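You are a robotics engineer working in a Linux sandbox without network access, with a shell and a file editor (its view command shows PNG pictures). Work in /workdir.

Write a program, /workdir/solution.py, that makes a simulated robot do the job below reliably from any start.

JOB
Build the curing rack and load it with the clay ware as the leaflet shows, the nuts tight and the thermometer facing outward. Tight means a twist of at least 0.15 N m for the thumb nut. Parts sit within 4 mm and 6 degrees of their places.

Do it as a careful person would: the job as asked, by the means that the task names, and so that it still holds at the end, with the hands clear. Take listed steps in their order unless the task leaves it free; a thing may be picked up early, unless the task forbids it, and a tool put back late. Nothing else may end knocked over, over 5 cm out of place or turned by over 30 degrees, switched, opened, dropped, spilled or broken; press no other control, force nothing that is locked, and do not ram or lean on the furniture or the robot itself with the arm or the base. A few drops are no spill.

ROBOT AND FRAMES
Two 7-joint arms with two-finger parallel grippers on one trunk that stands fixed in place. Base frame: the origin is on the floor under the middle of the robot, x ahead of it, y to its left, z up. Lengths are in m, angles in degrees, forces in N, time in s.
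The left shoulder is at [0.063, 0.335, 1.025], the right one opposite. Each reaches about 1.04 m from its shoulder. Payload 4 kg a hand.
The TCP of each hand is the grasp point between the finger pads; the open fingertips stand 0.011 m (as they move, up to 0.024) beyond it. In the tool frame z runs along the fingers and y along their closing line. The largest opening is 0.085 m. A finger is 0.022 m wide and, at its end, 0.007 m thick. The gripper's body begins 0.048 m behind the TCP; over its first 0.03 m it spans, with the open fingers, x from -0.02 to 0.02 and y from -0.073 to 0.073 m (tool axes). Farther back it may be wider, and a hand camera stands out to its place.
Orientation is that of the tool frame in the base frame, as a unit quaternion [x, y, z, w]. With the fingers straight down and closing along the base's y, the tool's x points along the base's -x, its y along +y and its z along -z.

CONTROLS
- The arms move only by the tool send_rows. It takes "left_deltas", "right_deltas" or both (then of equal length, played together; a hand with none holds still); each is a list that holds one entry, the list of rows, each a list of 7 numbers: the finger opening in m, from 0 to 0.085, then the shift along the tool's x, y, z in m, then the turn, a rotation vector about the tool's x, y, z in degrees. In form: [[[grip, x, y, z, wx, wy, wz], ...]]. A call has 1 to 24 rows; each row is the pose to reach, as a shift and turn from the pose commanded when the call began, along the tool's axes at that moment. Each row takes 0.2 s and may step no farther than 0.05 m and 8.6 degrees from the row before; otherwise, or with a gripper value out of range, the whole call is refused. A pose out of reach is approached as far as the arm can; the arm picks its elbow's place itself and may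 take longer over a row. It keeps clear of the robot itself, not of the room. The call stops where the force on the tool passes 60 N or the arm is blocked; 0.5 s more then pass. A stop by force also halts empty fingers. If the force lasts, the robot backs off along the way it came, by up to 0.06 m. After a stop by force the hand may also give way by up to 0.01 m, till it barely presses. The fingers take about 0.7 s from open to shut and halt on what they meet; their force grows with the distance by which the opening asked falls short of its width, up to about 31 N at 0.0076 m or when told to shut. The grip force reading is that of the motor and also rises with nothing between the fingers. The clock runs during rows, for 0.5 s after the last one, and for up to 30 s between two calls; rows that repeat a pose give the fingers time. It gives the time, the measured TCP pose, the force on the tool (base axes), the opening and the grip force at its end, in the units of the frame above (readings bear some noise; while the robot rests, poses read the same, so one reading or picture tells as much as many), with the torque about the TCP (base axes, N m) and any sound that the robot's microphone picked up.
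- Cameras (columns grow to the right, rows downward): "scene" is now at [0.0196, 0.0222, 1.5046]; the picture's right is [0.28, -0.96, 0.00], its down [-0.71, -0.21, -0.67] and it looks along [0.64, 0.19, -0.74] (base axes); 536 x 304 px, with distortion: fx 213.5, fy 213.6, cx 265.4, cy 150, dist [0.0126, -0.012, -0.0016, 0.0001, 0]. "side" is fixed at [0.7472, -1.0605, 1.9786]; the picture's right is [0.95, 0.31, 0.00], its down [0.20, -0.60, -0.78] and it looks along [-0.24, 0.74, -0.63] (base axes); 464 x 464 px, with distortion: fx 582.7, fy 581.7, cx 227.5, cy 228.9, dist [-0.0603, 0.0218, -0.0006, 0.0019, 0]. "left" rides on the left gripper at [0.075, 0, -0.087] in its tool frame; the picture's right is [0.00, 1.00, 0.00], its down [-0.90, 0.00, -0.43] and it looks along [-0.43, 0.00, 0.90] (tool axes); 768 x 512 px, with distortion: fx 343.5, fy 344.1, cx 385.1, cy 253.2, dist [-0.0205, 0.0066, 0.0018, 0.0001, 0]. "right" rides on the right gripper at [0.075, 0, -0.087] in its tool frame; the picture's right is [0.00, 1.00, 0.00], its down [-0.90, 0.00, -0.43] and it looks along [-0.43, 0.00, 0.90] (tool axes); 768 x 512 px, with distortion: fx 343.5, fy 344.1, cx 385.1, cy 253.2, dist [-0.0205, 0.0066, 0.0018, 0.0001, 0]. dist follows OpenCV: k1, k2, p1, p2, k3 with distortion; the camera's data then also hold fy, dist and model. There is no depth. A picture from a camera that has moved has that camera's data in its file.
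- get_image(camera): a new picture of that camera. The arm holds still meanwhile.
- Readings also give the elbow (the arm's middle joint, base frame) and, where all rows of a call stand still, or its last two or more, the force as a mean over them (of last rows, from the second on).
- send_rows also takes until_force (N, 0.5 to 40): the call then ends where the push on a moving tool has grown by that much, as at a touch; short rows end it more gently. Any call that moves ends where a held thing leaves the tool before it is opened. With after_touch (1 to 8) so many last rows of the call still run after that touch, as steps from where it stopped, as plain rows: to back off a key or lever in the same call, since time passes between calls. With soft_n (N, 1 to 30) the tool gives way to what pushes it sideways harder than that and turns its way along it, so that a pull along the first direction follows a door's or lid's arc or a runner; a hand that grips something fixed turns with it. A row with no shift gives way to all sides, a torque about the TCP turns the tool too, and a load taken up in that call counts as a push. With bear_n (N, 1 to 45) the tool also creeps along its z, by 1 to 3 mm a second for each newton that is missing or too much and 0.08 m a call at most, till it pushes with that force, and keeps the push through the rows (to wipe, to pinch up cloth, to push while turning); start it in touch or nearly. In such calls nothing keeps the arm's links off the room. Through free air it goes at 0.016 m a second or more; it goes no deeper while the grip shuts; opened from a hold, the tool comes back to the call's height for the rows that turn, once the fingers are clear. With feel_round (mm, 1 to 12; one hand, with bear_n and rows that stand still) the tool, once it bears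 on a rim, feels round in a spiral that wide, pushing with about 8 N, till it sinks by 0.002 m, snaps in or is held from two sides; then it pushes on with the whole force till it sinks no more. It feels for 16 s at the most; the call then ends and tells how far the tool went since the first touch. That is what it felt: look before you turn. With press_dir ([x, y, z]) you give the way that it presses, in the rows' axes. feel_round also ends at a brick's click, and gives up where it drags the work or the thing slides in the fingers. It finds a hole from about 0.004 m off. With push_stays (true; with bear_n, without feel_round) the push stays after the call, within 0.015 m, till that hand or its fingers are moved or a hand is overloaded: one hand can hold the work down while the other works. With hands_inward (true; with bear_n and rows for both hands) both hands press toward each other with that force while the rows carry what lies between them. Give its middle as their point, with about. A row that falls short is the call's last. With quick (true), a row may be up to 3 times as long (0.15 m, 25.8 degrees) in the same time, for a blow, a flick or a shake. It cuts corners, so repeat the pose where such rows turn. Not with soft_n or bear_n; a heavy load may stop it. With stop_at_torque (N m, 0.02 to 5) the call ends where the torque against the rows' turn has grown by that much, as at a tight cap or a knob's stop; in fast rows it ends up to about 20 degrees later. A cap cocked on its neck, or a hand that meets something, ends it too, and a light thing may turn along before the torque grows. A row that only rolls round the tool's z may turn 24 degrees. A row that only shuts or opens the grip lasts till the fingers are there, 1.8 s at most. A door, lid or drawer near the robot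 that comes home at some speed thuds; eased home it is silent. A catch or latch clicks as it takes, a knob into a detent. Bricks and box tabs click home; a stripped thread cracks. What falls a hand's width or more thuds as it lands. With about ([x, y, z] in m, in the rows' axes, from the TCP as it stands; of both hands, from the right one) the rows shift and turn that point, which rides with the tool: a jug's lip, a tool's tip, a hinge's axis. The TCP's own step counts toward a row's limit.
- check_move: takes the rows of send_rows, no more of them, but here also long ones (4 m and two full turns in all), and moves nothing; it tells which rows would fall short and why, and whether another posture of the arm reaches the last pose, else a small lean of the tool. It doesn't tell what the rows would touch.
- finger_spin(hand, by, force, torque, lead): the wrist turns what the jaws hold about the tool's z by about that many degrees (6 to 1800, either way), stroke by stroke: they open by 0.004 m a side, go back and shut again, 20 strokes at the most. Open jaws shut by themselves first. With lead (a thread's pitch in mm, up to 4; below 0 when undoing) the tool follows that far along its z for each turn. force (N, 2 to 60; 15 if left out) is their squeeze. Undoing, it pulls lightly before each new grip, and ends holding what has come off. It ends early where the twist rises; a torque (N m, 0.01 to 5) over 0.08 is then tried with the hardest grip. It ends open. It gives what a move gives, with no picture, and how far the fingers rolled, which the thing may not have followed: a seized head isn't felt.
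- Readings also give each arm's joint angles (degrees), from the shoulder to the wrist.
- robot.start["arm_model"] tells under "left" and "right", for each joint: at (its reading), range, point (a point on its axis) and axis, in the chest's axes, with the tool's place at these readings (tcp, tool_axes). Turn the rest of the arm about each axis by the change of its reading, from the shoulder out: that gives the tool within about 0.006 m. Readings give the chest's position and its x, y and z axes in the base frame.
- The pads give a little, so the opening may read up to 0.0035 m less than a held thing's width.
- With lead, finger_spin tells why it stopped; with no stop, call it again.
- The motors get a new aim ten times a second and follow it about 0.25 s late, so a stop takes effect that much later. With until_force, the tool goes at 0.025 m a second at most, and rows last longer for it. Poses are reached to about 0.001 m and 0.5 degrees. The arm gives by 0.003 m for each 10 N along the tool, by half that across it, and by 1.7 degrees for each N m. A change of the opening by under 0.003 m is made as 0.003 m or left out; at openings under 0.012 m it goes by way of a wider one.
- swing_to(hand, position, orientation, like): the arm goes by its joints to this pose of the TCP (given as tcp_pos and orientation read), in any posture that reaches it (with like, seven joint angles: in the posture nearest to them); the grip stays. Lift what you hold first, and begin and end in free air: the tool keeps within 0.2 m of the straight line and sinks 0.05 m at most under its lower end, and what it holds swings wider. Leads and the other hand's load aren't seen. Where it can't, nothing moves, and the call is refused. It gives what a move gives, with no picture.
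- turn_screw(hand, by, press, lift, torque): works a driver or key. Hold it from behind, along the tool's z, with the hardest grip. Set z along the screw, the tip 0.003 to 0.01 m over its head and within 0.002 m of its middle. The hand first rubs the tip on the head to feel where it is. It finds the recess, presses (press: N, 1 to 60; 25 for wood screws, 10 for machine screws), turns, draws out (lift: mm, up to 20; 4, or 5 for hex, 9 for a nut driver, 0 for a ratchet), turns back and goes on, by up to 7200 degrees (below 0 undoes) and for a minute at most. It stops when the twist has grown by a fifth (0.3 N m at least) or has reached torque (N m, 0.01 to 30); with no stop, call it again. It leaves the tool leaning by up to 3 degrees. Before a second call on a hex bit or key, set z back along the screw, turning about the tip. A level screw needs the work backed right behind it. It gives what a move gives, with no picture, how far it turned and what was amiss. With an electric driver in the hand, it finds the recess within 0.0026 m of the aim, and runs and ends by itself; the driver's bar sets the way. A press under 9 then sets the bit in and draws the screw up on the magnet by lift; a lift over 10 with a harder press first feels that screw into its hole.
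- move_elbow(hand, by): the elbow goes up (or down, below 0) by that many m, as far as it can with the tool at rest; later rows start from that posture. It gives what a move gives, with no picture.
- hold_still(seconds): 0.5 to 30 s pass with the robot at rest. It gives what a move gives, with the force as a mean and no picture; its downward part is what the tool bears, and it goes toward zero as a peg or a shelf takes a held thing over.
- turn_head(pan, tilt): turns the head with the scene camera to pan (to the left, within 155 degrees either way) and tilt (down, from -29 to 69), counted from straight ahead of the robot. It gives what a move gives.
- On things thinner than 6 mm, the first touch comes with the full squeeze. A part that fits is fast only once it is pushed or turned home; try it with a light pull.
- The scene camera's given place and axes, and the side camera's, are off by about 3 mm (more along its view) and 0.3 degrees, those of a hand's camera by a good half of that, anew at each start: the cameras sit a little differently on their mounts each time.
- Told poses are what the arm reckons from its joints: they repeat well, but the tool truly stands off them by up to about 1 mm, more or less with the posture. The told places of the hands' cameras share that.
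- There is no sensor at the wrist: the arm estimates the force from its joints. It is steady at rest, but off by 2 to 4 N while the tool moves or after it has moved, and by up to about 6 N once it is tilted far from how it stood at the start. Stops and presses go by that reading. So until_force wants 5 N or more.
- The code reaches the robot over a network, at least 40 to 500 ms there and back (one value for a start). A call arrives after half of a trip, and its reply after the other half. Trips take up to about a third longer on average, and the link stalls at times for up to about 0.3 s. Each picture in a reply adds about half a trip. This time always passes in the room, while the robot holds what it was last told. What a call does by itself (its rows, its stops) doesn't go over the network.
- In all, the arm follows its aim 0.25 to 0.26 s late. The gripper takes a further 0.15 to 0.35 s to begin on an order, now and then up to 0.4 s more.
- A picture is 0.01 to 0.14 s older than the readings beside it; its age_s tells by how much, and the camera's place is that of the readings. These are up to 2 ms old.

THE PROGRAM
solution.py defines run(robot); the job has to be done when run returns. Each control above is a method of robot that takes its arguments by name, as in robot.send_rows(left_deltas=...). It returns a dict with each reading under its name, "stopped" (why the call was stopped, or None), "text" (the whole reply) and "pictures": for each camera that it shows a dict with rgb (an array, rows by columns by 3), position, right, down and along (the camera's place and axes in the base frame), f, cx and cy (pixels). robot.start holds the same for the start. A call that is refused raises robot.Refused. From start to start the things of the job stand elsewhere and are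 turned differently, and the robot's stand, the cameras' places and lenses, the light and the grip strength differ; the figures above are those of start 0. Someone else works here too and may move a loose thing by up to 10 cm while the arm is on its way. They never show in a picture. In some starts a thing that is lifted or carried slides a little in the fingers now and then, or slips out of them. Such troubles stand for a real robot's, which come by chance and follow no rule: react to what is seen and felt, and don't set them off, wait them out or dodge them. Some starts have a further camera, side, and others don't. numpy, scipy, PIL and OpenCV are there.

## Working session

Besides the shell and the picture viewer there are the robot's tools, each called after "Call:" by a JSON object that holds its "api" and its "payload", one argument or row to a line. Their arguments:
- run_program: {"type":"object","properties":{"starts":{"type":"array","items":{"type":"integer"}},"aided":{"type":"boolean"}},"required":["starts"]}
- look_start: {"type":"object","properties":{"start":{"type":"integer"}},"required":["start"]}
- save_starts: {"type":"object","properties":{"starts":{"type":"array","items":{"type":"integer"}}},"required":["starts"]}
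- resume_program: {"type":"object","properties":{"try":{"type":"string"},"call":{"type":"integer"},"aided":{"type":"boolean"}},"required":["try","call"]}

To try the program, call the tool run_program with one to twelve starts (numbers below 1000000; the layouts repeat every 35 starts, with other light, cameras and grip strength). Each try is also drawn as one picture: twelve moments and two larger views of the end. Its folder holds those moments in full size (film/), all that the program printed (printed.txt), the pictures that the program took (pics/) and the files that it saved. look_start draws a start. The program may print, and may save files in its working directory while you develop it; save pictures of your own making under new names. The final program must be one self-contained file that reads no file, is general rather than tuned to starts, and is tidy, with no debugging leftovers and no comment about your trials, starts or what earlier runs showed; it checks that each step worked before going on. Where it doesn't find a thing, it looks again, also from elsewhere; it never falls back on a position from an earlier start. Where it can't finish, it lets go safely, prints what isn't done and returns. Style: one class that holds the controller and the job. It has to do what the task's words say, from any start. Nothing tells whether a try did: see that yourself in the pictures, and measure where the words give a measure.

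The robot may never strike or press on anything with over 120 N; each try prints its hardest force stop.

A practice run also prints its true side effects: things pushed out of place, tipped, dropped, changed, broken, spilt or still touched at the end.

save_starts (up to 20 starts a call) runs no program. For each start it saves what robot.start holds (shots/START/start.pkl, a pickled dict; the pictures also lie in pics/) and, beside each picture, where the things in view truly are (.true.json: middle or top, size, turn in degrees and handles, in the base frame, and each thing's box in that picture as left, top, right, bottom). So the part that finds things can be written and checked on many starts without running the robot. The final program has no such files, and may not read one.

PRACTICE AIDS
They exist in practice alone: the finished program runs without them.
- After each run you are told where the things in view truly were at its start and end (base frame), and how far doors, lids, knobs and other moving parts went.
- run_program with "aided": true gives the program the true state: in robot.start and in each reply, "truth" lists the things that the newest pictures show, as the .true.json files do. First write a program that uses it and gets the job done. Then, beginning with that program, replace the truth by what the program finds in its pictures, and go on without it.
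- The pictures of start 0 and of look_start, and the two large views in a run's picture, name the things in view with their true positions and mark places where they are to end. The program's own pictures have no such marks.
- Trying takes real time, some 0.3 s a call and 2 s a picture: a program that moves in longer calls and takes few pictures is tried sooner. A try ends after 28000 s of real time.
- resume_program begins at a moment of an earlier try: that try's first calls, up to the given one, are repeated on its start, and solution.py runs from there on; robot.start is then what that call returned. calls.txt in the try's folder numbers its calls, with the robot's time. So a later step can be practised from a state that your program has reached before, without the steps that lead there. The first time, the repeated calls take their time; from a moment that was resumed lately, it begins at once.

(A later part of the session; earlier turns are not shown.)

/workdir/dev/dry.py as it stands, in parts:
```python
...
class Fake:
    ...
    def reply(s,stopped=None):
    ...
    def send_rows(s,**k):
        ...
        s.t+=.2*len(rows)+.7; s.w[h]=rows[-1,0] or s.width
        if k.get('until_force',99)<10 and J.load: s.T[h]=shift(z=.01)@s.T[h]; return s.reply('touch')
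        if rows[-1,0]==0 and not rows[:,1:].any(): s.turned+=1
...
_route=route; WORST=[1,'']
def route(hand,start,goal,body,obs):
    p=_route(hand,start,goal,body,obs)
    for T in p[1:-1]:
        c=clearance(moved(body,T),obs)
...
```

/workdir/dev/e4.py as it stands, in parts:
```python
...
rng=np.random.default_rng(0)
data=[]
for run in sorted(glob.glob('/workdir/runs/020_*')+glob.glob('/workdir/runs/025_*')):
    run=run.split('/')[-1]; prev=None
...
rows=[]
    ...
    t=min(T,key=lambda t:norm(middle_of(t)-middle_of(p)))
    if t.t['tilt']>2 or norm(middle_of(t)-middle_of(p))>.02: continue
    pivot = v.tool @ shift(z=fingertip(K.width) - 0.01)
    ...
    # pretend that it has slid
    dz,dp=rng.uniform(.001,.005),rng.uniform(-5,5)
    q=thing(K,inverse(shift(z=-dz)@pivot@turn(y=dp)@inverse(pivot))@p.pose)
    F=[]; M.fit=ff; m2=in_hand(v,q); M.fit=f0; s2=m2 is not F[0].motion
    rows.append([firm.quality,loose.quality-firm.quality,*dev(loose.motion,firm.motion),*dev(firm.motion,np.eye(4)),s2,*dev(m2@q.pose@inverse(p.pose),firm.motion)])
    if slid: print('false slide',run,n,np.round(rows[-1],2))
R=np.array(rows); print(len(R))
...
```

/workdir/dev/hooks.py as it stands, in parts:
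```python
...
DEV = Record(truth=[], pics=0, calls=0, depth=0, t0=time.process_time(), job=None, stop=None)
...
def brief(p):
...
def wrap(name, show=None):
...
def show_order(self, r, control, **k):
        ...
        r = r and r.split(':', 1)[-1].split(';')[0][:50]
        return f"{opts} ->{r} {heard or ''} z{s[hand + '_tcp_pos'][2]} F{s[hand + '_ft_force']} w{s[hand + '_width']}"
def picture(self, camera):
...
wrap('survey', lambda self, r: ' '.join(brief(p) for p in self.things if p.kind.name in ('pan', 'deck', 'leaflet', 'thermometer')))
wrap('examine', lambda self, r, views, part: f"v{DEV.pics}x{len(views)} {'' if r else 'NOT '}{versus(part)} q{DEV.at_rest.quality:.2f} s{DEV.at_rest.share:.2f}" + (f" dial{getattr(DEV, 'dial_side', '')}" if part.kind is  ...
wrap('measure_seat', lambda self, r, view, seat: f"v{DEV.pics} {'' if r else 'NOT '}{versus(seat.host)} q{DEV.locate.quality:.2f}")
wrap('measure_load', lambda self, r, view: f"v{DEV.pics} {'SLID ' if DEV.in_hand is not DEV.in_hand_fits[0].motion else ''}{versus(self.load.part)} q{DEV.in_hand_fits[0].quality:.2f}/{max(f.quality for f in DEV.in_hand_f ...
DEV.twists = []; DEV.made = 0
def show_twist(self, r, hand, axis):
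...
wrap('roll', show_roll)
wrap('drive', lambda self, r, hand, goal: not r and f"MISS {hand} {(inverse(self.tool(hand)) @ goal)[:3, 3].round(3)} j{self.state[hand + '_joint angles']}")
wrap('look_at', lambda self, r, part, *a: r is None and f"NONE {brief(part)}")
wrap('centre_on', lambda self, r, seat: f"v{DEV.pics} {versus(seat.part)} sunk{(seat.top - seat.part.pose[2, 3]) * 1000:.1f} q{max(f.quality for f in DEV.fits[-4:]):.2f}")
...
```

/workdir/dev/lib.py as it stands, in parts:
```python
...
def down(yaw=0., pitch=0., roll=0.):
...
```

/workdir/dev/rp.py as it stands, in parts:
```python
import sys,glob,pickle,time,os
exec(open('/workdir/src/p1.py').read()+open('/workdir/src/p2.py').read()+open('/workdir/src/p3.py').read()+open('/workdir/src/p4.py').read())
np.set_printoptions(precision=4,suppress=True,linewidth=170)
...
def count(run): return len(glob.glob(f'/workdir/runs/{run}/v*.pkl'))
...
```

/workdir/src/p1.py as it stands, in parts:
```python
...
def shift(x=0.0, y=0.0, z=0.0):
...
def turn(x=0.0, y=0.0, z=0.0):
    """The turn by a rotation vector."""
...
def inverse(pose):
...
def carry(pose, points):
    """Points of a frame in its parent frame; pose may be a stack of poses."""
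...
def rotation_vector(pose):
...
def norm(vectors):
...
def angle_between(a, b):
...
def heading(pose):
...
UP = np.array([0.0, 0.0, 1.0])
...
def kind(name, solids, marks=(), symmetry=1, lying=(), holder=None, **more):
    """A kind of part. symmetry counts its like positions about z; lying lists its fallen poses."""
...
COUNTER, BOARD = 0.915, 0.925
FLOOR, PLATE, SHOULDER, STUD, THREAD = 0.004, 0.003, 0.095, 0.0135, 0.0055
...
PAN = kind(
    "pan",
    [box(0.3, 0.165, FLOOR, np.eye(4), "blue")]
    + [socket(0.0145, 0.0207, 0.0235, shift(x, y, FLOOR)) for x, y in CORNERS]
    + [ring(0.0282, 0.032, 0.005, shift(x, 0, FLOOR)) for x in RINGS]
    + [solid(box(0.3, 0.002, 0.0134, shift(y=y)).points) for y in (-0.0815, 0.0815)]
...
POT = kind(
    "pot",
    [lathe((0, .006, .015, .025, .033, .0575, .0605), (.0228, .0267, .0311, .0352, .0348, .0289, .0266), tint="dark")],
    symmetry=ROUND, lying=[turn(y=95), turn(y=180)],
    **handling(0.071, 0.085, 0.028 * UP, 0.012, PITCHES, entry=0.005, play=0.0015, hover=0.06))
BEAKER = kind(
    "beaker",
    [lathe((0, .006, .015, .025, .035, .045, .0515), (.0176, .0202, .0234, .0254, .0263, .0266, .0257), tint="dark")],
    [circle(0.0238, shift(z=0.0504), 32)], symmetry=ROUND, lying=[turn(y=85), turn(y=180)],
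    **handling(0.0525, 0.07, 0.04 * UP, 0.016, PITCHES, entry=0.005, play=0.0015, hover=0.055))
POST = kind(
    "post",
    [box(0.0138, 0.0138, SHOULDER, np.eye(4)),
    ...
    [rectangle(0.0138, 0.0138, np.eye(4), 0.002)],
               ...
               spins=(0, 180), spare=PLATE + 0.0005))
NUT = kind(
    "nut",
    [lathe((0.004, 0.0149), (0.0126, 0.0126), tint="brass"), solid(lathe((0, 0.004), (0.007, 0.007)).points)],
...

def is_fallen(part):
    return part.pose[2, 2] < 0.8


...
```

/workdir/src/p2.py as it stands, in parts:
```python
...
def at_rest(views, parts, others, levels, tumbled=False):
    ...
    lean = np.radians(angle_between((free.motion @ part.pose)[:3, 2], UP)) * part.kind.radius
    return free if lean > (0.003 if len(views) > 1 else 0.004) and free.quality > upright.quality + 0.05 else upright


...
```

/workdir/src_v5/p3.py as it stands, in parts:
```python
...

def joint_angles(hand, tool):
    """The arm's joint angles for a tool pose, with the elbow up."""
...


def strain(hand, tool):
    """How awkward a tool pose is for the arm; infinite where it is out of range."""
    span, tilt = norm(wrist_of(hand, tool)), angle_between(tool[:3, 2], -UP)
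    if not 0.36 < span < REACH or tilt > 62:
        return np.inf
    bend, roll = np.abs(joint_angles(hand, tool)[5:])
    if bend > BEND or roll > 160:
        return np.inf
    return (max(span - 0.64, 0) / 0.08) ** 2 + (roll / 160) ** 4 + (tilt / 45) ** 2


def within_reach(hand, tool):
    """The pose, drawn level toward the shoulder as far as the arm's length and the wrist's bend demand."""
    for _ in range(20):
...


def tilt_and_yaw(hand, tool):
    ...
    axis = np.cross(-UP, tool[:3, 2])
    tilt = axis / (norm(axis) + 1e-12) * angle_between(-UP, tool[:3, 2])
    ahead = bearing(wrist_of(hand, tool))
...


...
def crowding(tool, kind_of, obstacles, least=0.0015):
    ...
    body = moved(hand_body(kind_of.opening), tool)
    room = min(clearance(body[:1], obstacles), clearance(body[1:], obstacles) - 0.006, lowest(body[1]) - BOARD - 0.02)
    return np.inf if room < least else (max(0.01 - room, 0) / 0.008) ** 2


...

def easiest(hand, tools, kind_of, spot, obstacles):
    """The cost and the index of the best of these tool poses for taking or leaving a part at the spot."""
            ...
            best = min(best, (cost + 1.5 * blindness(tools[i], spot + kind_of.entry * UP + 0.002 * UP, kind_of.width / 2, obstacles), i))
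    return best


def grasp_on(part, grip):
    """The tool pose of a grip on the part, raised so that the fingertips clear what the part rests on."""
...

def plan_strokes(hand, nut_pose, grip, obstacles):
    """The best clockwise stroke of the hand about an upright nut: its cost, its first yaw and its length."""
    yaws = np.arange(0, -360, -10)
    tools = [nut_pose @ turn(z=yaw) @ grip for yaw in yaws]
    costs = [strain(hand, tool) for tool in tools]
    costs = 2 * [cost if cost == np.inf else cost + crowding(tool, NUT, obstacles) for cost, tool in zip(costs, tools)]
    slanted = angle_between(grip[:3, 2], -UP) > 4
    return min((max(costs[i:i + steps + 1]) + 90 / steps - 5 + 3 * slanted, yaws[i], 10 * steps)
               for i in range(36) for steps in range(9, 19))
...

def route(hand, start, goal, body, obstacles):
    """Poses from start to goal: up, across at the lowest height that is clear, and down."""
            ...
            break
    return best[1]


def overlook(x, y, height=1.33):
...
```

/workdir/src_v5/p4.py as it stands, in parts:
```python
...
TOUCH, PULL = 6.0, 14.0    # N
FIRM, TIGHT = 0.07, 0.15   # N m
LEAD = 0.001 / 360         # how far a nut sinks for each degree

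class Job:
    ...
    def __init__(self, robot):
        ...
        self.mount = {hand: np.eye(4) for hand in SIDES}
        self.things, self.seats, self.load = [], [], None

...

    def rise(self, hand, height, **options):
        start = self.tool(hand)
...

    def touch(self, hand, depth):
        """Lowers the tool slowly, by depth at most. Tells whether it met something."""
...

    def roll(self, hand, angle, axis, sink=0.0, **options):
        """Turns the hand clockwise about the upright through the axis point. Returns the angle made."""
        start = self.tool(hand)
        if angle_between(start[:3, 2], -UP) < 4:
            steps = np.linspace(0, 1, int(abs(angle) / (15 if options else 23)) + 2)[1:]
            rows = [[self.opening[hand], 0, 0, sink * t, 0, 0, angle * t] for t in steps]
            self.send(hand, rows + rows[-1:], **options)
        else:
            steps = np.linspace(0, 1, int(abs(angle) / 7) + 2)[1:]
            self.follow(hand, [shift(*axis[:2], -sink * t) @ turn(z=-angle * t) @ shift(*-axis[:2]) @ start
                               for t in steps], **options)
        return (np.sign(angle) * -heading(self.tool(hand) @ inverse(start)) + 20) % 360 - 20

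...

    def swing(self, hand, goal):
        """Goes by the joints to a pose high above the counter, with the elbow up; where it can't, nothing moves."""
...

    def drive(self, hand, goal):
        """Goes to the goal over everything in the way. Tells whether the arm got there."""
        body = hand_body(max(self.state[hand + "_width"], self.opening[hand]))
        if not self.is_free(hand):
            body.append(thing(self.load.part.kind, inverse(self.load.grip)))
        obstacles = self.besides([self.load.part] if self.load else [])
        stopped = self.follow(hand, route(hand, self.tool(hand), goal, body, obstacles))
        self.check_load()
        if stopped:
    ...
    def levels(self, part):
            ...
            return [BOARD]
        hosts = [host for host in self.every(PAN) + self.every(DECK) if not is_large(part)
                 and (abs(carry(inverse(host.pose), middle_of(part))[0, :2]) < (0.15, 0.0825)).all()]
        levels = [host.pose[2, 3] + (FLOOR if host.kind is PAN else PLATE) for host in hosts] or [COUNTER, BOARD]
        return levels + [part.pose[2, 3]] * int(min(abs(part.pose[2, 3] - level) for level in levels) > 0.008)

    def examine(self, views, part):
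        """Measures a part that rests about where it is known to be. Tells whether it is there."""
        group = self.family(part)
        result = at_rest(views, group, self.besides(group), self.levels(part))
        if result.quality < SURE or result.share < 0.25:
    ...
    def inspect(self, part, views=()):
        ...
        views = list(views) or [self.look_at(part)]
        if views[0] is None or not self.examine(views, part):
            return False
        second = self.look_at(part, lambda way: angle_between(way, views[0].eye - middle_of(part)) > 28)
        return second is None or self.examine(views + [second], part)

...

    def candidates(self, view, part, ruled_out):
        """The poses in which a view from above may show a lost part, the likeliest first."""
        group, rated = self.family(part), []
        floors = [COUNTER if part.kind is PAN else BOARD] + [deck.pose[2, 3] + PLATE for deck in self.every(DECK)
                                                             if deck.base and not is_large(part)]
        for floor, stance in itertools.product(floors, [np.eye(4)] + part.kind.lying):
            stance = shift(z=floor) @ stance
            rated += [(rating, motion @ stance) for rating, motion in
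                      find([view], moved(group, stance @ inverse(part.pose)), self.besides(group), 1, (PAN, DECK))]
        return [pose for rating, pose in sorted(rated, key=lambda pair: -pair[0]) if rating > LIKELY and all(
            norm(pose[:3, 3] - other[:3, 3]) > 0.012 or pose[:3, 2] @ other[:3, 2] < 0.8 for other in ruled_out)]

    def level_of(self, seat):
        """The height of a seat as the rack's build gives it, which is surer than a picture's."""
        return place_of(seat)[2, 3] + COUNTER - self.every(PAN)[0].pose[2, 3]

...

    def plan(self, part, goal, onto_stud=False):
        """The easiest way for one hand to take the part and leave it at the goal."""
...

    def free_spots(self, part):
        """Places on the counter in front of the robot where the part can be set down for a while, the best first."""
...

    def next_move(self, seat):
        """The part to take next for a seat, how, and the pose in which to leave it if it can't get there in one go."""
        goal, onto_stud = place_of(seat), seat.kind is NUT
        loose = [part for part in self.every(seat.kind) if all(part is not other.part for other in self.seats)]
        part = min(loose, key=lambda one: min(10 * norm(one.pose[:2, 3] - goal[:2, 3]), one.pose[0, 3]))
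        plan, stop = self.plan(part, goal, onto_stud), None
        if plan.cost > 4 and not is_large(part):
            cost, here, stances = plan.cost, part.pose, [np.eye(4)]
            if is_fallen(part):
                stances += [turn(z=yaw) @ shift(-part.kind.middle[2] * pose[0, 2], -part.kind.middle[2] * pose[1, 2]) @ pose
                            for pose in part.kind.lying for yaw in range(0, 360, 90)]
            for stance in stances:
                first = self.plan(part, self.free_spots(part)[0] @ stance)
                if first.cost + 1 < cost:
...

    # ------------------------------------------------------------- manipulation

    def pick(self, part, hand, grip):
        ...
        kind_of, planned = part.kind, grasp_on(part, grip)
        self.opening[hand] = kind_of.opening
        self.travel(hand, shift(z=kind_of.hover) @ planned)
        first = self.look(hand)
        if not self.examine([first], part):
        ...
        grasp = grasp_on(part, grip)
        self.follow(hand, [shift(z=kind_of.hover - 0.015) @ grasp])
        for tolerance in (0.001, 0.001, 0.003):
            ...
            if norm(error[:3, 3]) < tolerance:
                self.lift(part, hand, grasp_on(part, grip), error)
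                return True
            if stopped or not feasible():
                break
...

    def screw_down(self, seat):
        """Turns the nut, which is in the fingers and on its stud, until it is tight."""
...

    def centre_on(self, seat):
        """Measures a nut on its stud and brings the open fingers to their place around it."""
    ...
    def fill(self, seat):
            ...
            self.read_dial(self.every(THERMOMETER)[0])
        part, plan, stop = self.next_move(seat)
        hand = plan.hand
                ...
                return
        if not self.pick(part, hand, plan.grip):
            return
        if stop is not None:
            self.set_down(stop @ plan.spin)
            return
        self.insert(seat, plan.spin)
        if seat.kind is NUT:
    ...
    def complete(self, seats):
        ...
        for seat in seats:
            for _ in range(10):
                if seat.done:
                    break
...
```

```bash
cd /workdir; python3 - <<'E'
def sub(f,a,b,n=1):
    s=open(f).read(); assert s.count(a)==n,(f,a,s.count(a)); open(f,'w').write(s.replace(a,b))
sub('src/p2.py',"""    return free if lean > (0.003 if len(views) > 1 else 0.004) and free.quality > upright.quality + 0.05 else upright
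""","""    plain = lean > (0.004 if len(views) > 1 or is_large(part) else 0.007)
    return free if plain and free.quality > upright.quality + 0.05 else upright
""")
sub('dev/e4.py',"glob.glob('/workdir/runs/020_*')+glob.glob('/workdir/runs/025_*')","glob.glob('/workdir/runs/028_*')")
sub('dev/e4.py',"""    dz,dp=rng.uniform(.001,.005),rng.uniform(-5,5)
    q=thing(K,inverse(shift(z=-dz)@pivot@turn(y=dp)@inverse(pivot))@p.pose)""","""    a,r,dp=rng.uniform(0,6.3),rng.uniform(.002,.011),rng.uniform(-8,8)*(1 if K is not DECK else .3)
    q=thing(K,inverse(pivot@shift(r*np.cos(a),0,r*np.sin(a))@turn(y=dp)@inverse(pivot))@p.pose)""")
sub('dev/e4.py',"if t.t['tilt']>2 or norm","if t.t['tilt']>2 and K is not BEAKER or norm")
sub('dev/e4.py',"print('false slide',run,n,np.round(rows[-1],2))","print('slide',run,n,np.round(rows[-1],2),'err',((carry(m,middle_of(p))[0]-middle_of(t))*1000).round(1),t.t['tilt'])")
E
cd dev; export OMP_NUM_THREADS=1 OPENBLAS_NUM_THREADS=1; (for k in BEAKER NUT THERMOMETER; do echo $k; python3 e4.py $k 0; done > o1.txt 2>&1 & for k in POT POST ; do echo $k; python3 e4.py $k 0; done > o2.txt 2>&1; wait); cat o1.txt o2.txt; grep -n "v17[2-6]" ../runs/028_start14/log.txt | cut -c1-170
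```

```text
BEAKER
slide 028_start14 173 [1.68 0.38 3.86 6.19 4.93 0.31 1.1  0.17 1.   3.63 6.18 4.5 ] err [-0.7  0.8 -1.4] 5
12
firm        [1.68 1.96 2.03 2.13 2.17] 2.02
gain        [-0.04  0.01  0.06  0.19  0.38] 0.1
loose_xy    [0.38 0.6  1.65 3.77 4.28] 1.94
loose_z     [-1.8  -1.49 -0.38  0.33  6.19] -0.01
loose_tilt  [0.84 0.89 3.59 5.04 5.99] 3.25
firm_xy     [0.31 0.41 0.77 0.98 1.02] 0.7
firm_z      [-0.72 -0.33  0.33  0.7   1.1 ] 0.24
firm_tilt   [0.04 0.08 0.18 0.27 0.53] 0.2
detected    [0. 1. 1. 1. 1.] 0.92
sl_xy       [0.09 0.22 2.62 4.84 5.25] 2.48
sl_z        [-6.44 -2.09 -0.53  0.34  6.18] -0.68
sl_tilt     [0.19 0.77 4.39 5.9  7.65] 3.72
NUT
17
firm        [1.83 2.02 2.1  2.18 2.28] 2.09
gain        [-0.01  0.    0.01  0.03  0.03] 0.01
loose_xy    [0.02 0.14 0.4  0.61 1.22] 0.42
loose_z     [-0.45 -0.4   0.22  0.59  1.13] 0.21
loose_tilt  [0.03 0.28 0.64 1.42 2.15] 0.83
firm_xy     [0.03 0.04 0.09 0.14 0.18] 0.09
firm_z      [-0.4  -0.32 -0.02  0.18  0.2 ] -0.06
firm_tilt   [0.02 0.03 0.09 0.15 0.17] 0.08
detected    [0. 1. 1. 1. 1.] 0.94
sl_xy       [0.   0.04 0.29 1.05 1.6 ] 0.46
sl_z        [-1.47 -0.65 -0.09  0.81  1.17] -0.04
sl_tilt     [0.08 0.15 0.6  1.65 3.03] 0.85
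THERMOMETER
4
firm        [1.49 1.52 1.61 1.64 1.64] 1.59
gain        [-0.03  0.    0.09  0.11  0.12] 0.07
loose_xy    [0.12 0.15 0.51 0.91 0.96] 0.52
loose_z     [-2.94 -2.51 -1.42 -1.31 -1.3 ] -1.77
loose_tilt  [0.22 0.28 0.44 0.52 0.55] 0.41
firm_xy     [0.26 0.42 0.95 1.14 1.14] 0.83
firm_z      [-0.65 -0.63 -0.58 -0.53 -0.51] -0.58
firm_tilt   [0.28 0.41 0.74 0.8  0.82] 0.64
detected    [1. 1. 1. 1. 1.] 1.0
sl_xy       [0.18 0.19 0.28 0.82 1.02] 0.44
sl_z        [-5.95 -5.39 -3.42 -1.59 -1.1 ] -3.47
sl_tilt     [0.32 0.36 1.02 2.23 2.5 ] 1.21
POT
16
firm        [1.49 1.68 2.03 2.18 2.25] 1.99
gain        [-0.    0.    0.05  0.15  0.19] 0.07
loose_xy    [0.09 0.13 2.08 3.52 4.46] 1.95
loose_z     [-0.94 -0.6  -0.13  0.24  0.59] -0.15
loose_tilt  [0.14 0.19 3.8  6.4  9.  ] 3.55
firm_xy     [0.03 0.08 0.22 0.46 0.82] 0.27
firm_z      [-0.38 -0.35 -0.02  0.12  0.35] -0.09
firm_tilt   [0.04 0.06 0.15 0.22 0.42] 0.15
detected    [1. 1. 1. 1. 1.] 1.0
sl_xy       [0.07 0.18 1.4  3.73 4.48] 1.6
sl_z        [-1.97 -0.97 -0.05  0.24  0.43] -0.26
sl_tilt     [0.1  0.32 2.65 5.78 9.09] 2.92
POST
slide 028_start0 33 [  0.71   0.83   0.67 -11.7    0.11   0.09   0.02   0.06   1.     0.15 -10.39   0.55] err [0.8 0.  0.4] 0
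slide 028_start14 56 [ 1.38  0.19  0.24 -1.07  0.39  0.51 -0.33  0.13  1.    0.14  0.87  0.69] err [-0.3  1.4  0.2] 0
24
firm        [0.71 1.16 1.5  1.67 1.82] 1.44
gain        [-0.02 -0.    0.06  0.23  0.83] 0.12
loose_xy    [ 0.02  0.11  0.64  9.27 32.08] 4.05
loose_z     [-11.7   -5.08  -1.1    1.15   8.36] -1.82
loose_tilt  [ 0.04  0.09  0.53 12.86 18.03] 3.06
firm_xy     [0.03 0.1  0.32 0.7  0.99] 0.37
firm_z      [-0.51 -0.27 -0.08  0.05  0.25] -0.09
firm_tilt   [0.06 0.08 0.23 0.39 0.5 ] 0.24
detected    [0. 1. 1. 1. 1.] 0.92
sl_xy       [ 0.09  0.14  0.7   5.29 33.08] 2.88
sl_z        [-10.39  -6.77  -1.05   3.25  11.83] -1.21
sl_tilt     [ 0.1   0.17  0.64  7.67 17.79] 2.52
472: 1807.0 c893    examine v172x2 beaker(0.4912,-0.4118,0.9500 y0.0 t0.0) err[0.2,1.2,-1.0 T0] q2.09 s1.00
474: 1811.0 c895    lift v172 e[0.1 0.4 0.1] w0.0533 F30.1 tilt20 right
475: 1817.4 c898   measure_load v173 beaker(0.5453,0.0980,1.0680 y53.4 t0.2) err[-2.7,-0.0,-8.0 T5] q1.75/1.89 in[-4.6 -0.3 17.6]
476: 1817.4 c898   measure_seat v173 deck(0.5358,0.0143,1.0288 y-96.1 t0.0) err[-0.2,1.3,-1.2 y-0.1 T0] q1.52
477: 1819.5 c900   measure_seat v174 deck(0.5358,0.0141,1.0284 y-96.1 t0.0) err[-0.2,1.1,-1.6 y-0.1 T0] q1.71
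479: 1826.1 c904   measure_seat v175 deck(0.5361,0.0147,1.0288 y-96.0 t0.0) err[0.1,1.7,-1.2 y-0.0 T0] q1.96
481: 1826.1 c904    examine v175x1 beaker(0.5436,0.0968,1.0421 y53.8 t0.0) err[-2.4,-0.2,-3.9 T9] q2.11 s1.00
482: 1830.0 c906    examine v176x2 beaker(0.5441,0.0969,1.0432 y53.8 t0.0) err[-1.9,-0.1,-2.8 T9] q2.03 s1.00
```

```bash
cd /workdir; python3 - <<'E'
def sub(f,a,b,n=1):
    s=open(f).read(); assert s.count(a)==n,(f,a,s.count(a)); open(f,'w').write(s.replace(a,b))
def cut(f,a,b,new):
    s=open(f).read(); i=s.index(a); j=s.index(b,i); open(f,'w').write(s[:i]+new+s[j:])
f='src/p3.py'
cut(f,"def strain(hand, tool):","def within_reach",'''def strain(hand, tool):
    """How awkward a tool pose is for the arm; infinite where it is out of range."""
    wrist, tilt = wrist_of(hand, tool), tilt_of(tool)
    if not 0.36 < norm(wrist) < REACH or tilt > 62:
        return np.inf
    bend, roll = np.abs(joint_angles(hand, tool)[5:])
    if bend > BEND or roll > 160:
        return np.inf
    near_trunk = wrist[0] < 0.2 and wrist[1] * SIDES[hand] < -0.3
    return (max(norm(wrist) - 0.64, 0) / 0.08) ** 2 + (roll / 160) ** 4 + (tilt / 45) ** 2 + 3 * near_trunk


''')
sub(f,'''def joint_angles(hand, tool):''','''def tilt_of(tool):
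    return angle_between(tool[:3, 2], -UP)


def joint_angles(hand, tool):''')
sub(f,"* angle_between(-UP, tool[:3, 2])","* tilt_of(tool)")
sub(f,"lowest(body[1]) - BOARD - 0.02)","lowest(body[1]) - BOARD)")
cut(f,"def easiest(","def grasp_on",'''def is_overhung(tool, body, obstacles):
    """Whether the body would meet the deck if it rose from here."""
    decks = [other for other in obstacles if is_large(other) and lowest(other) > tool[2, 3]]
    return bool(decks) and any(clearance(moved(body, shift(z=z) @ tool), decks) < 0.002 for z in np.arange(0.015, 0.13, 0.015))


def stand_off(tool, body, distance, obstacles):
    """The tool drawn away by the distance: upward, or back along itself and out from under the deck."""
    if not is_overhung(tool, body, obstacles):
        return shift(z=distance) @ tool
    backed = [tool @ shift(z=-distance - more) for more in (0.01, 0.04, 0.07)]
    return next((pose for pose in backed if not is_overhung(pose, body, obstacles)), backed[-1])


def has_way_out(hand, tool, kind_of, obstacles):
    body = hand_body(kind_of.opening)
    if not is_overhung(tool, body, obstacles):
        return True
    hover = stand_off(tool, body, kind_of.hover, obstacles)
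    return not is_overhung(hover, body, obstacles) and all(
        strain(hand, pose) + crowding(pose, kind_of, obstacles) < np.inf for pose in glide(hand, tool, hover, 0.02))


def easiest(hand, tools, kind_of, spot, obstacles, surcharges=0):
    """The cost and the index of the best of these tool poses for taking or leaving a part at the spot."""
    strains = np.add(surcharges, [max(strain(hand, tool), strain(hand, shift(z=kind_of.hover) @ tool)) for tool in tools])
    best = (np.inf, 0)
    for i in np.argsort(strains):
        if strains[i] >= best[0]:
            break
        cost = strains[i] + crowding(tools[i], kind_of, obstacles)
        if cost < best[0] and has_way_out(hand, tools[i], kind_of, obstacles):
            best = min(best, (cost + 1.5 * blindness(tools[i], spot + (kind_of.entry + 0.002) * UP, kind_of.width / 2, obstacles), i))
    return best


''')
sub(f,'''    yaws = np.arange(0, -360, -10)
    tools''','''    if tilt_of(grip) > 30:
        return np.inf, 0, 0
    yaws = np.arange(0, -360, -10)
    tools''')
sub(f,'''    slanted = angle_between(grip[:3, 2], -UP) > 4
    return min((max(costs[i:i + steps + 1]) + 90 / steps - 5 + 3 * slanted, yaws[i], 10 * steps)''','''    return min((max(costs[i:i + steps + 1]) + 90 / steps - 5 + 3 * (tilt_of(grip) > 4), yaws[i], 10 * steps)''')
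cut(f,"def route(","    def at(",'''def plan_transfer(part, goal, obstacles, failed, onto_stud=False):
    """The easiest way for one hand to take the part and leave it at the goal, shunning grasps that have failed.

    Where no full grip is possible, a shallower one is taken."""
    def surcharge(grip, grasp):
        off_centre = abs((inverse(part.pose @ grip) @ grasp)[1, 3]) > 0.002
        return np.inf if off_centre else 2.0 * sum(
            other is hand and norm((tool - grasp)[:3, 3]) < 0.02 and norm(rotation_vector(inverse(tool) @ grasp)) < 25
            for other, tool in failed)

    kind_of, best = part.kind, Record(cost=np.inf)
    for shallower in (0, 0.004):
        for hand, one in itertools.product(SIDES, kind_of.grips):
            grips = [spin @ one @ shift(z=-shallower) for spin in kind_of.spins]
            grasps = [grasp_on(part, grip) for grip in grips]
            cost, i = easiest(hand, grasps, kind_of, part.pose[:3, 3], obstacles, list(map(surcharge, grips, grasps)))
            if cost < best.cost:
                more, spin = plan_release(hand, kind_of, inverse(part.pose) @ grasps[i], goal, obstacles, onto_stud)
                if cost + more < best.cost:
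                    best = Record(cost=cost + more, hand=hand, grip=grips[i], spin=spin, goal=goal)
        if best.cost < np.inf:
            break
    return best


def plan_relay(part, goal, spots, obstacles, failed):
    """The first transfer on the part's way to the goal, which may lead over free spots, to change hands or grips."""
    def leg(start, end):
        return plan_transfer(thing(part.kind, start), end, obstacles, failed, part.kind is NUT and end is goal)

    best = leg(part.pose, goal)
    total = best.cost
    for spot in spots:
        if total < (4 if spot is spots[0] else 12):
            break
        standing = 1 + leg(spot, goal).cost
        stops = [spot @ turn(z=yaw) @ shift(*(-part.kind.middle[2] * pose[:2, 2])) @ pose
                 for pose in part.kind.lying for yaw in range(0, 360, 45) if is_fallen(part) and abs(pose[2, 2]) < 0.5]
        for stop in [spot] + stops:
            first = leg(part.pose, stop)
            if first.cost + 1 < total:
                rest = standing if stop is spot else 1 + min(leg(stop, goal).cost, leg(stop, spot).cost + standing)
                if first.cost + rest < total:
                    total, best = first.cost + rest, first
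    return best


def route(hand, start, goal, body, obstacles):
    """A way from start to goal: up, across at the lowest height that is clear, and down. Gives its room and its poses."""
''')
sub(f,'''            break
    return best[1]
''','''            break
    return best
''')

f='src/p4.py'
sub(f,"FIRM, TIGHT = 0.07, 0.15   # N m\n","TIGHT = 0.2                # N m, with a margin over what is asked\n")
sub(f,"self.things, self.seats, self.load = [], [], None","self.things, self.seats, self.load, self.failed = [], [], None, []")
cut(f,"    def rise(self","    def touch(",'''    def body(self, hand):
        """The hand and its load in the tool frame."""
        load = [] if self.is_free(hand) else [thing(self.load.part.kind, inverse(self.load.grip))]
        return hand_body(max(self.state[hand + "_width"], self.opening[hand])) + load

    def rise(self, hand, height, **options):
        start = self.tool(hand)
        goal = within_reach(hand, stand_off(start, self.body(hand), height, self.things))
        return self.follow(hand, glide(hand, start, goal, 0.012), **options)

''')
cut(f,"    def roll(self","    def swing(",'''    def roll(self, hand, angle, axis, sink=0.0, **options):
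        """Turns the hand clockwise about the upright through the axis point. Returns why it stopped, if it did."""
        start = self.tool(hand)
        if tilt_of(start) < 4:
            steps = np.linspace(0, 1, int(abs(angle) / (12 if options else 23)) + 2)[1:]
            rows = [[self.opening[hand], 0, 0, sink * t, 0, 0, angle * t] for t in steps]
            return self.send(hand, rows + rows[-1:], **options)
        steps = np.linspace(0, 1, int(abs(angle) / 7) + 2)[1:]
        return self.follow(hand, [shift(*axis[:2], -sink * t) @ turn(z=-angle * t) @ shift(*-axis[:2]) @ start
                                  for t in steps], **options)

''')
cut(f,"    def drive(self","        self.check_load()",'''    def drive(self, hand, goal):
        """Goes to the goal over everything in the way, feeling ahead where it is tight. Tells whether the arm got there."""
        body, obstacles = self.body(hand), self.besides([self.load.part] if self.load else [])
        start, end = (stand_off(pose, body, 0, obstacles) for pose in (self.tool(hand), goal))
        room, path = route(hand, start, end, body, obstacles)
        stopped = self.follow(hand, [start] + path + [within_reach(hand, goal)], **({"until_force": PULL} if room < 0.002 else {}))
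''')
sub(f,"    def examine(self, views, part):","    def examine(self, views, part, tumbled=False):")
sub(f,"self.besides(group), self.levels(part))","self.besides(group), self.levels(part), tumbled)")
sub(f,"not self.examine(views, part):\n            return False\n        second","not self.examine(views, part, True):\n            return False\n        second")
sub(f,"self.examine(views + [second], part)","self.examine(views + [second], part, True)")
cut(f,"    def plan(self, part","    def free_spots","")
cut(f,"    def next_move(self","    # ------------------------------------------------------------- manipulation",'''    def next_move(self, seat):
        """The part to take next for a seat, and the transfer: to the seat, or to a spot on the way."""
        goal = place_of(seat)
        loose = [part for part in self.every(seat.kind) if all(part is not other.part for other in self.seats)]
        part = min(loose, key=lambda one: min(10 * norm(one.pose[:2, 3] - goal[:2, 3]), one.pose[0, 3]))
        plan = plan_relay(part, goal, [] if is_large(part) else self.free_spots(part)[:4], self.besides([part]), self.failed)
        if plan.cost == np.inf:
            if not self.inspect(part):
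                self.seek(part)
            raise RuntimeError(f"no hand can bring the {part.kind.name} to its seat")
        return part, plan, plan.goal is goal

''')
sub(f,'''        self.opening[hand] = kind_of.opening
        self.travel(hand, shift(z=kind_of.hover) @ planned)
''','''        hover = stand_off(planned, hand_body(kind_of.opening), kind_of.hover, self.things)
        self.opening[hand] = kind_of.opening
        self.failed.append((hand, planned))
        self.travel(hand, hover)
''')
sub(f,"self.follow(hand, [shift(z=kind_of.hover - 0.015) @ grasp])","self.follow(hand, [shift(*0.75 * (hover - planned)[:3, 3]) @ grasp])")
sub(f,'''grasp_on(part, grip), error)
                return True''','''grasp_on(part, grip), error)
                self.failed.clear()
                return True''')
sub(f,'''                if proud() < max(entry - 0.006, 0.0022 if part.kind is NUT else 0.0036) \\
                        and (part.kind is not NUT or proud() > -0.003):
                    return
                self.rise(hand, above[2, 3] - self.tool(hand)[2, 3])
''','''                height = proud()
                if -0.003 < height < max(entry - 0.006, 0.0022 if part.kind is NUT else 0.0036):
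                    return
                self.rise(hand, above[2, 3] - self.tool(hand)[2, 3])
                if height < 0 and part.kind is not NUT:
                    break
''')
cut(f,"    def screw_down(self","    def centre_on",'''    def stroke(self, seat, angle, sink=0.0, **options):
        """Grips a nut, turns it and goes back open. Returns why the turn stopped, if it did."""
        nut, hand, start = seat.part, seat.hand, self.tool(seat.hand)
        self.jaws(hand, 0.0)
        if abs(self.state[hand + "_width"] - NUT.width) > 0.004:
            self.give_up(seat)
        stopped = self.roll(hand, angle, nut.pose[:3, 3], sink, **options)
        nut.pose = shift(z=-sink) @ nut.pose
        self.jaws(hand, NUT.opening)
        self.roll(hand, 20 - (heading(start @ inverse(self.tool(hand))) + 20) % 360, nut.pose[:3, 3])
        return stopped

    def give_up(self, seat):
        """Lets go of a nut that is not on its thread, so that it can be fitted anew."""
        self.jaws(seat.hand, NUT.opening)
        self.rise(seat.hand, NUT.hover)
        seat.part.base = seat.part = None
        raise RuntimeError("the nut has not caught its thread")

    def screw_down(self, seat):
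        """Turns the nut, which is between the fingers and on its stud, until it sinks no more and is felt to be tight."""
        def sunk():
            return seat.top - seat.part.pose[2, 3]

        for turned in range(0, 1800, seat.stroke):
            if sunk() > 0.0012:
                break
            self.stroke(seat, seat.stroke, bear_n=5, press_dir=(-self.tool(seat.hand)[2, :3]).tolist())
            self.centre_on(seat)
        else:
            self.give_up(seat)
        for turned in range(0, 3600, 2 * seat.stroke):
            before = sunk()
            for _ in range(2):
                self.stroke(seat, seat.stroke, np.clip(THREAD - sunk(), 0, LEAD * seat.stroke))
            self.centre_on(seat)
            stalled = sunk() > 0.004 and sunk() - before < LEAD * seat.stroke
            if stalled and self.stroke(seat, 60, stop_at_torque=TIGHT):
                seat.done = True
                break
        self.rise(seat.hand, NUT.hover)

''')
sub(f,"part, plan, stop = self.next_move(seat)","part, plan, direct = self.next_move(seat)")
sub(f,'''        if not self.pick(part, hand, plan.grip):
            return
        if stop is not None:
            self.set_down(stop @ plan.spin)
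            return
''','''        fallen = is_fallen(part)
        if not self.pick(part, hand, plan.grip):
            return
        if not direct:
            self.set_down(plan.goal @ plan.spin)
            if fallen and not self.inspect(part):
                self.seek(part)
            return
''')
sub(f,"for _ in range(10):\n                if seat.done","for _ in range(14):\n                if seat.done")
E
grep -n "seat.part.base = seat.part" src/p4.py; sed -n '/def centre_on/,/def return_to/p' src/p4.py
```

```text
469:        seat.part.base = seat.part = None
    def centre_on(self, seat):
        """Measures a nut on its stud and brings the open fingers to their place around it."""
        nut, view = seat.part, self.look(seat.hand)
        result = best_of(fit([view], [nut], [], [0.002, 0.002, 0.002, 0, 0, 0], (8, 5, 3, 2, 2),
                             start=shift(z=self.level_of(seat) - depth - nut.pose[2, 3])) for depth in np.linspace(0, THREAD, 4))
        if result.quality > SURE:
            nut.pose = result.motion @ nut.pose
            seat.top = max(seat.top, nut.pose[2, 3])
            offset = (grasp_on(nut, seat.grip) - view.tool)[:3, 3]
            if 0.0006 < norm(offset) < 0.008:
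                self.follow(seat.hand, [shift(*0.8 * offset) @ self.tool(seat.hand)], until_force=TOUCH + 2)

    def return_to_nut(self, seat):
```

```bash
cd /workdir; python3 - <<'E'
def sub(f,a,b,n=1):
    s=open(f).read(); assert s.count(a)==n,(f,a,s.count(a)); open(f,'w').write(s.replace(a,b))
def cut(f,a,b,new):
    s=open(f).read(); i=s.index(a); j=s.index(b,i); open(f,'w').write(s[:i]+new+s[j:])
f='src/p1.py'
sub(f,'''NUT = kind(
''','''BRASS = kind("socket", DECK.solids[1:2])
NUT = kind(
''')
sub(f,'''def is_fallen(part):''','''def is_over(part, host):
    """Whether a part lies within the outline of the pan or the deck."""
    return (abs(carry(inverse(host.pose), middle_of(part))[0, :2]) < (0.15, 0.0825)).all()


def is_fallen(part):''')
f='src/p4.py'
sub(f,'''        seat.part.base = seat.part = None
''','''        seat.part.base, seat.part = None, None
''')
sub(f,'''        hosts = [host for host in self.every(PAN) + self.every(DECK) if not is_large(part)
                 and (abs(carry(inverse(host.pose), middle_of(part))[0, :2]) < (0.15, 0.0825)).all()]
''','''        hosts = [host for host in self.every(PAN) + self.every(DECK) if not is_large(part) and is_over(part, host)]
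''')
cut(f,"    def candidates(self","    def level_of",'''    def candidates(self, view, part, ruled_out):
        """The poses in which a view from above may show a lost part, the likeliest first."""
        group, rated = self.family(part), []
        decks = [deck for deck in self.every(DECK) if not is_large(part)]
        known = self.besides(group) + [thing(BRASS, deck.pose) for deck in decks]
        for deck, stance in itertools.product([None] + [deck for deck in decks if deck.base], [np.eye(4)] + part.kind.lying):
            stance = shift(z=deck.pose[2, 3] + PLATE if deck else COUNTER if part.kind is PAN else BOARD) @ stance
            for rating, motion in find([view], moved(group, stance @ inverse(part.pose)), known, 1, (PAN, DECK)):
                pose = motion @ stance
                if rating > LIKELY and (not deck or is_over(thing(part.kind, pose), deck)):
                    rated.append((rating - min(norm((pose - part.pose)[:2, 3]), 0.3), pose))
        return [pose for _, pose in sorted(rated, key=lambda pair: -pair[0]) if all(
            norm(pose[:3, 3] - other[:3, 3]) > 0.012 or pose[:3, 2] @ other[:3, 2] < 0.8 for other in ruled_out)]

''')
f='dev/hooks.py'
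cut(f,"DEV.twists = []","wrap('drive'","")
sub(f,'''        return f"{opts} ->{r}''','''        return f"{opts} ->{r}''')
sub(f,"wrap('examine', lambda self, r, views, part:","wrap('examine', lambda self, r, views, part, *a:")
sub(f,"wrap('look_at'","""wrap('next_move', lambda self, r, seat: f"{r[1].hand} cost{r[1].cost:.1f} pitch{np.degrees(np.arctan2(r[1].grip[2, 0], -r[1].grip[2, 2])):.0f} {'direct' if r[2] else brief(thing(r[0].kind, r[1].goal))}")
wrap('candidates', lambda self, r, view, part, ruled: f"v{DEV.pics} " + ' '.join(brief(thing(part.kind, p)) for p in r[:3]))
wrap('look_at'""")
f='dev/dry.py'
sub(f,"    p=_route(hand,start,goal,body,obs)\n","    room,p=_route(hand,start,goal,body,obs)\n")
sub(f,"    return p\nimport sys","    return room,p\nimport sys")
sub(f,"        if k.get('until_force',99)<10 and J.load","        if 'stop_at_torque' in k: return s.reply('torque')\n        if k.get('until_force',99)<10 and J.load")
E
cat > dev/n5.py <<'E'
# flips by plan only
from rp import *
run,name=sys.argv[1:3]; K=globals()[sys.argv[3]]
d=pickle.load(open(f'/workdir/runs/{run}/{name}.pkl','rb'))
J=Job.__new__(Job); J.things=[thing(globals()[n],p) for n,p,b in d['things']]; J.failed=[]
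J.seats=[Record(kind=globals()[k],host=J.things[h],offset=o,part=None if p is None else J.things[p],**m) for k,h,o,p,m in d['seats']]
seat=[s for s in J.seats if s.kind is K][-1]; part=J.every(K)[0]
J.things=[t for t in J.things if t.kind is not K or t is part]
if K is POST or K is POT: J.things=[t for t in J.things if t.kind is not DECK]
for s in J.seats:
    if s.kind is K: s.part=None
rng=np.random.default_rng(int(sys.argv[4]))
J.inspect=lambda p:True
for i in range(10):
    while 1:
        part.pose=shift(rng.uniform(.24,.6),rng.uniform(-.4,.3),COUNTER)@turn(z=rng.uniform(0,360))@K.lying[i%len(K.lying)]
        if clearance([part],J.besides([part]))>0.002: break
    out=f"{middle_of(part)[:2].round(2)} t{angle_between(part.pose[:3,2],UP):.0f} gap{clearance([part],J.besides([part]))*1000:.0f}:"; t0=time.time()
    for k in range(5):
        try: p,plan,direct=J.next_move(seat)
        except RuntimeError as e: out+=' FAIL'; break
        out+=f" {plan.hand[0]}{plan.cost:.1f}/p{np.degrees(np.arctan2(plan.grip[2, 0], -plan.grip[2, 2])):.0f}"
        if direct: break
        part.pose=plan.goal@plan.spin; out+=f">{part.pose[:2,3].round(2)}t{angle_between(part.pose[:3,2],UP):.0f}"
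    print(out,f'{time.time()-t0:.0f}s',flush=True)
E
cd dev; export OMP_NUM_THREADS=1 OPENBLAS_NUM_THREADS=1; for s in 0 2 3 14 20 50; do grep "SEATED deck" ../runs/028_start$s/log.txt | cut -c1-60; done; (timeout 500 python3 n5.py 028_start3 s0204 NUT 0 > o1.txt 2>&1 & timeout 500 python3 dry.py 0 2 18 > o2.txt 2>&1; wait); cat o1.txt o2.txt
```

```text
  435.9 c276  fill SEATED deck cpu 40
  442.6 c217  fill SEATED deck cpu 34
  374.0 c204  fill SEATED deck cpu 36
  371.5 c204  fill SEATED deck cpu 34
  339.7 c189  fill SEATED deck cpu 32
  345.0 c207  fill SEATED deck cpu 33
[ 0.48 -0.21] t90 gap65: r0.0/p90>[ 0.28 -0.01]t90 r5.7/p50>[0.28 0.  ]t0 r0.6/p-0 6s
[0.25 0.17] t180 gap72: r2.6/p-130>[0.28 0.01]t90 l5.7/p50>[0.28 0.  ]t0 l0.6/p-0 6s
[0.58 0.17] t90 gap21: l0.1/p90>[0.28 0.01]t90 l5.7/p50>[0.28 0.  ]t0 r0.6/p-0 6s
[ 0.55 -0.38] t180 gap15: r2.8/p-130>[0.28 0.01]t90 l5.7/p50>[0.28 0.  ]t0 l0.6/p-0 6s
[0.3 0.2] t90 gap51: r5.8/p-40>[0.28 0.  ]t0 l0.6/p-0 3s
[ 0.35 -0.1 ] t180 gap26: r3.4/p140>[ 0.29 -0.17]t90 l5.8/p-40>[0.28 0.  ]t0 l0.6/p-0 13s
[0.28 0.06] t90 gap31: l6.2/p-40>[0.28 0.  ]t0 l0.6/p-0 3s
[ 0.46 -0.13] t180 gap12: r2.8/p-130>[0.28 0.01]t90 l5.7/p50>[0.28 0.  ]t0 l0.6/p-0 7s
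[0.59 0.07] t90 gap20: FAIL 6s
[ 0.49 -0.13] t180 gap7: r2.7/p-130>[0.28 0.01]t90 l5.7/p50>[0.28 0.  ]t0 l0.6/p-0 7s
0 potL0 potR10 potR20 pstL0 pstL0 pstL10 pstL20 decL0 nutR0 nutL0/180 nutR0 nutL0/180 nutR0/180 nutR0/180 beaL20 beaR20 beaR10 theR28 | t730 cpu5 span0.726 j7 140 room 13 post
2 potL0 potL20 potR30 pstL10 pstL10 pstL10 pstL20 decL0 nutR0 nutL0/180 nutR0 nutL0/180 nutR0 nutL0/180 nutR0/180 beaL20 beaR30 beaR20 theR28 | t777 cpu6 span0.726 j7 140 room 13 nut
18 potR0 potR0 potR10 pstL20 pstL10 pstL10 pstL20 decL20 nutR15/150 nutR0/180 nutR0/180 nutR0/180 beaR10 beaR0 beaR10 theR10 | t676 cpu4 span0.726 j7 140 room 15 pot
```

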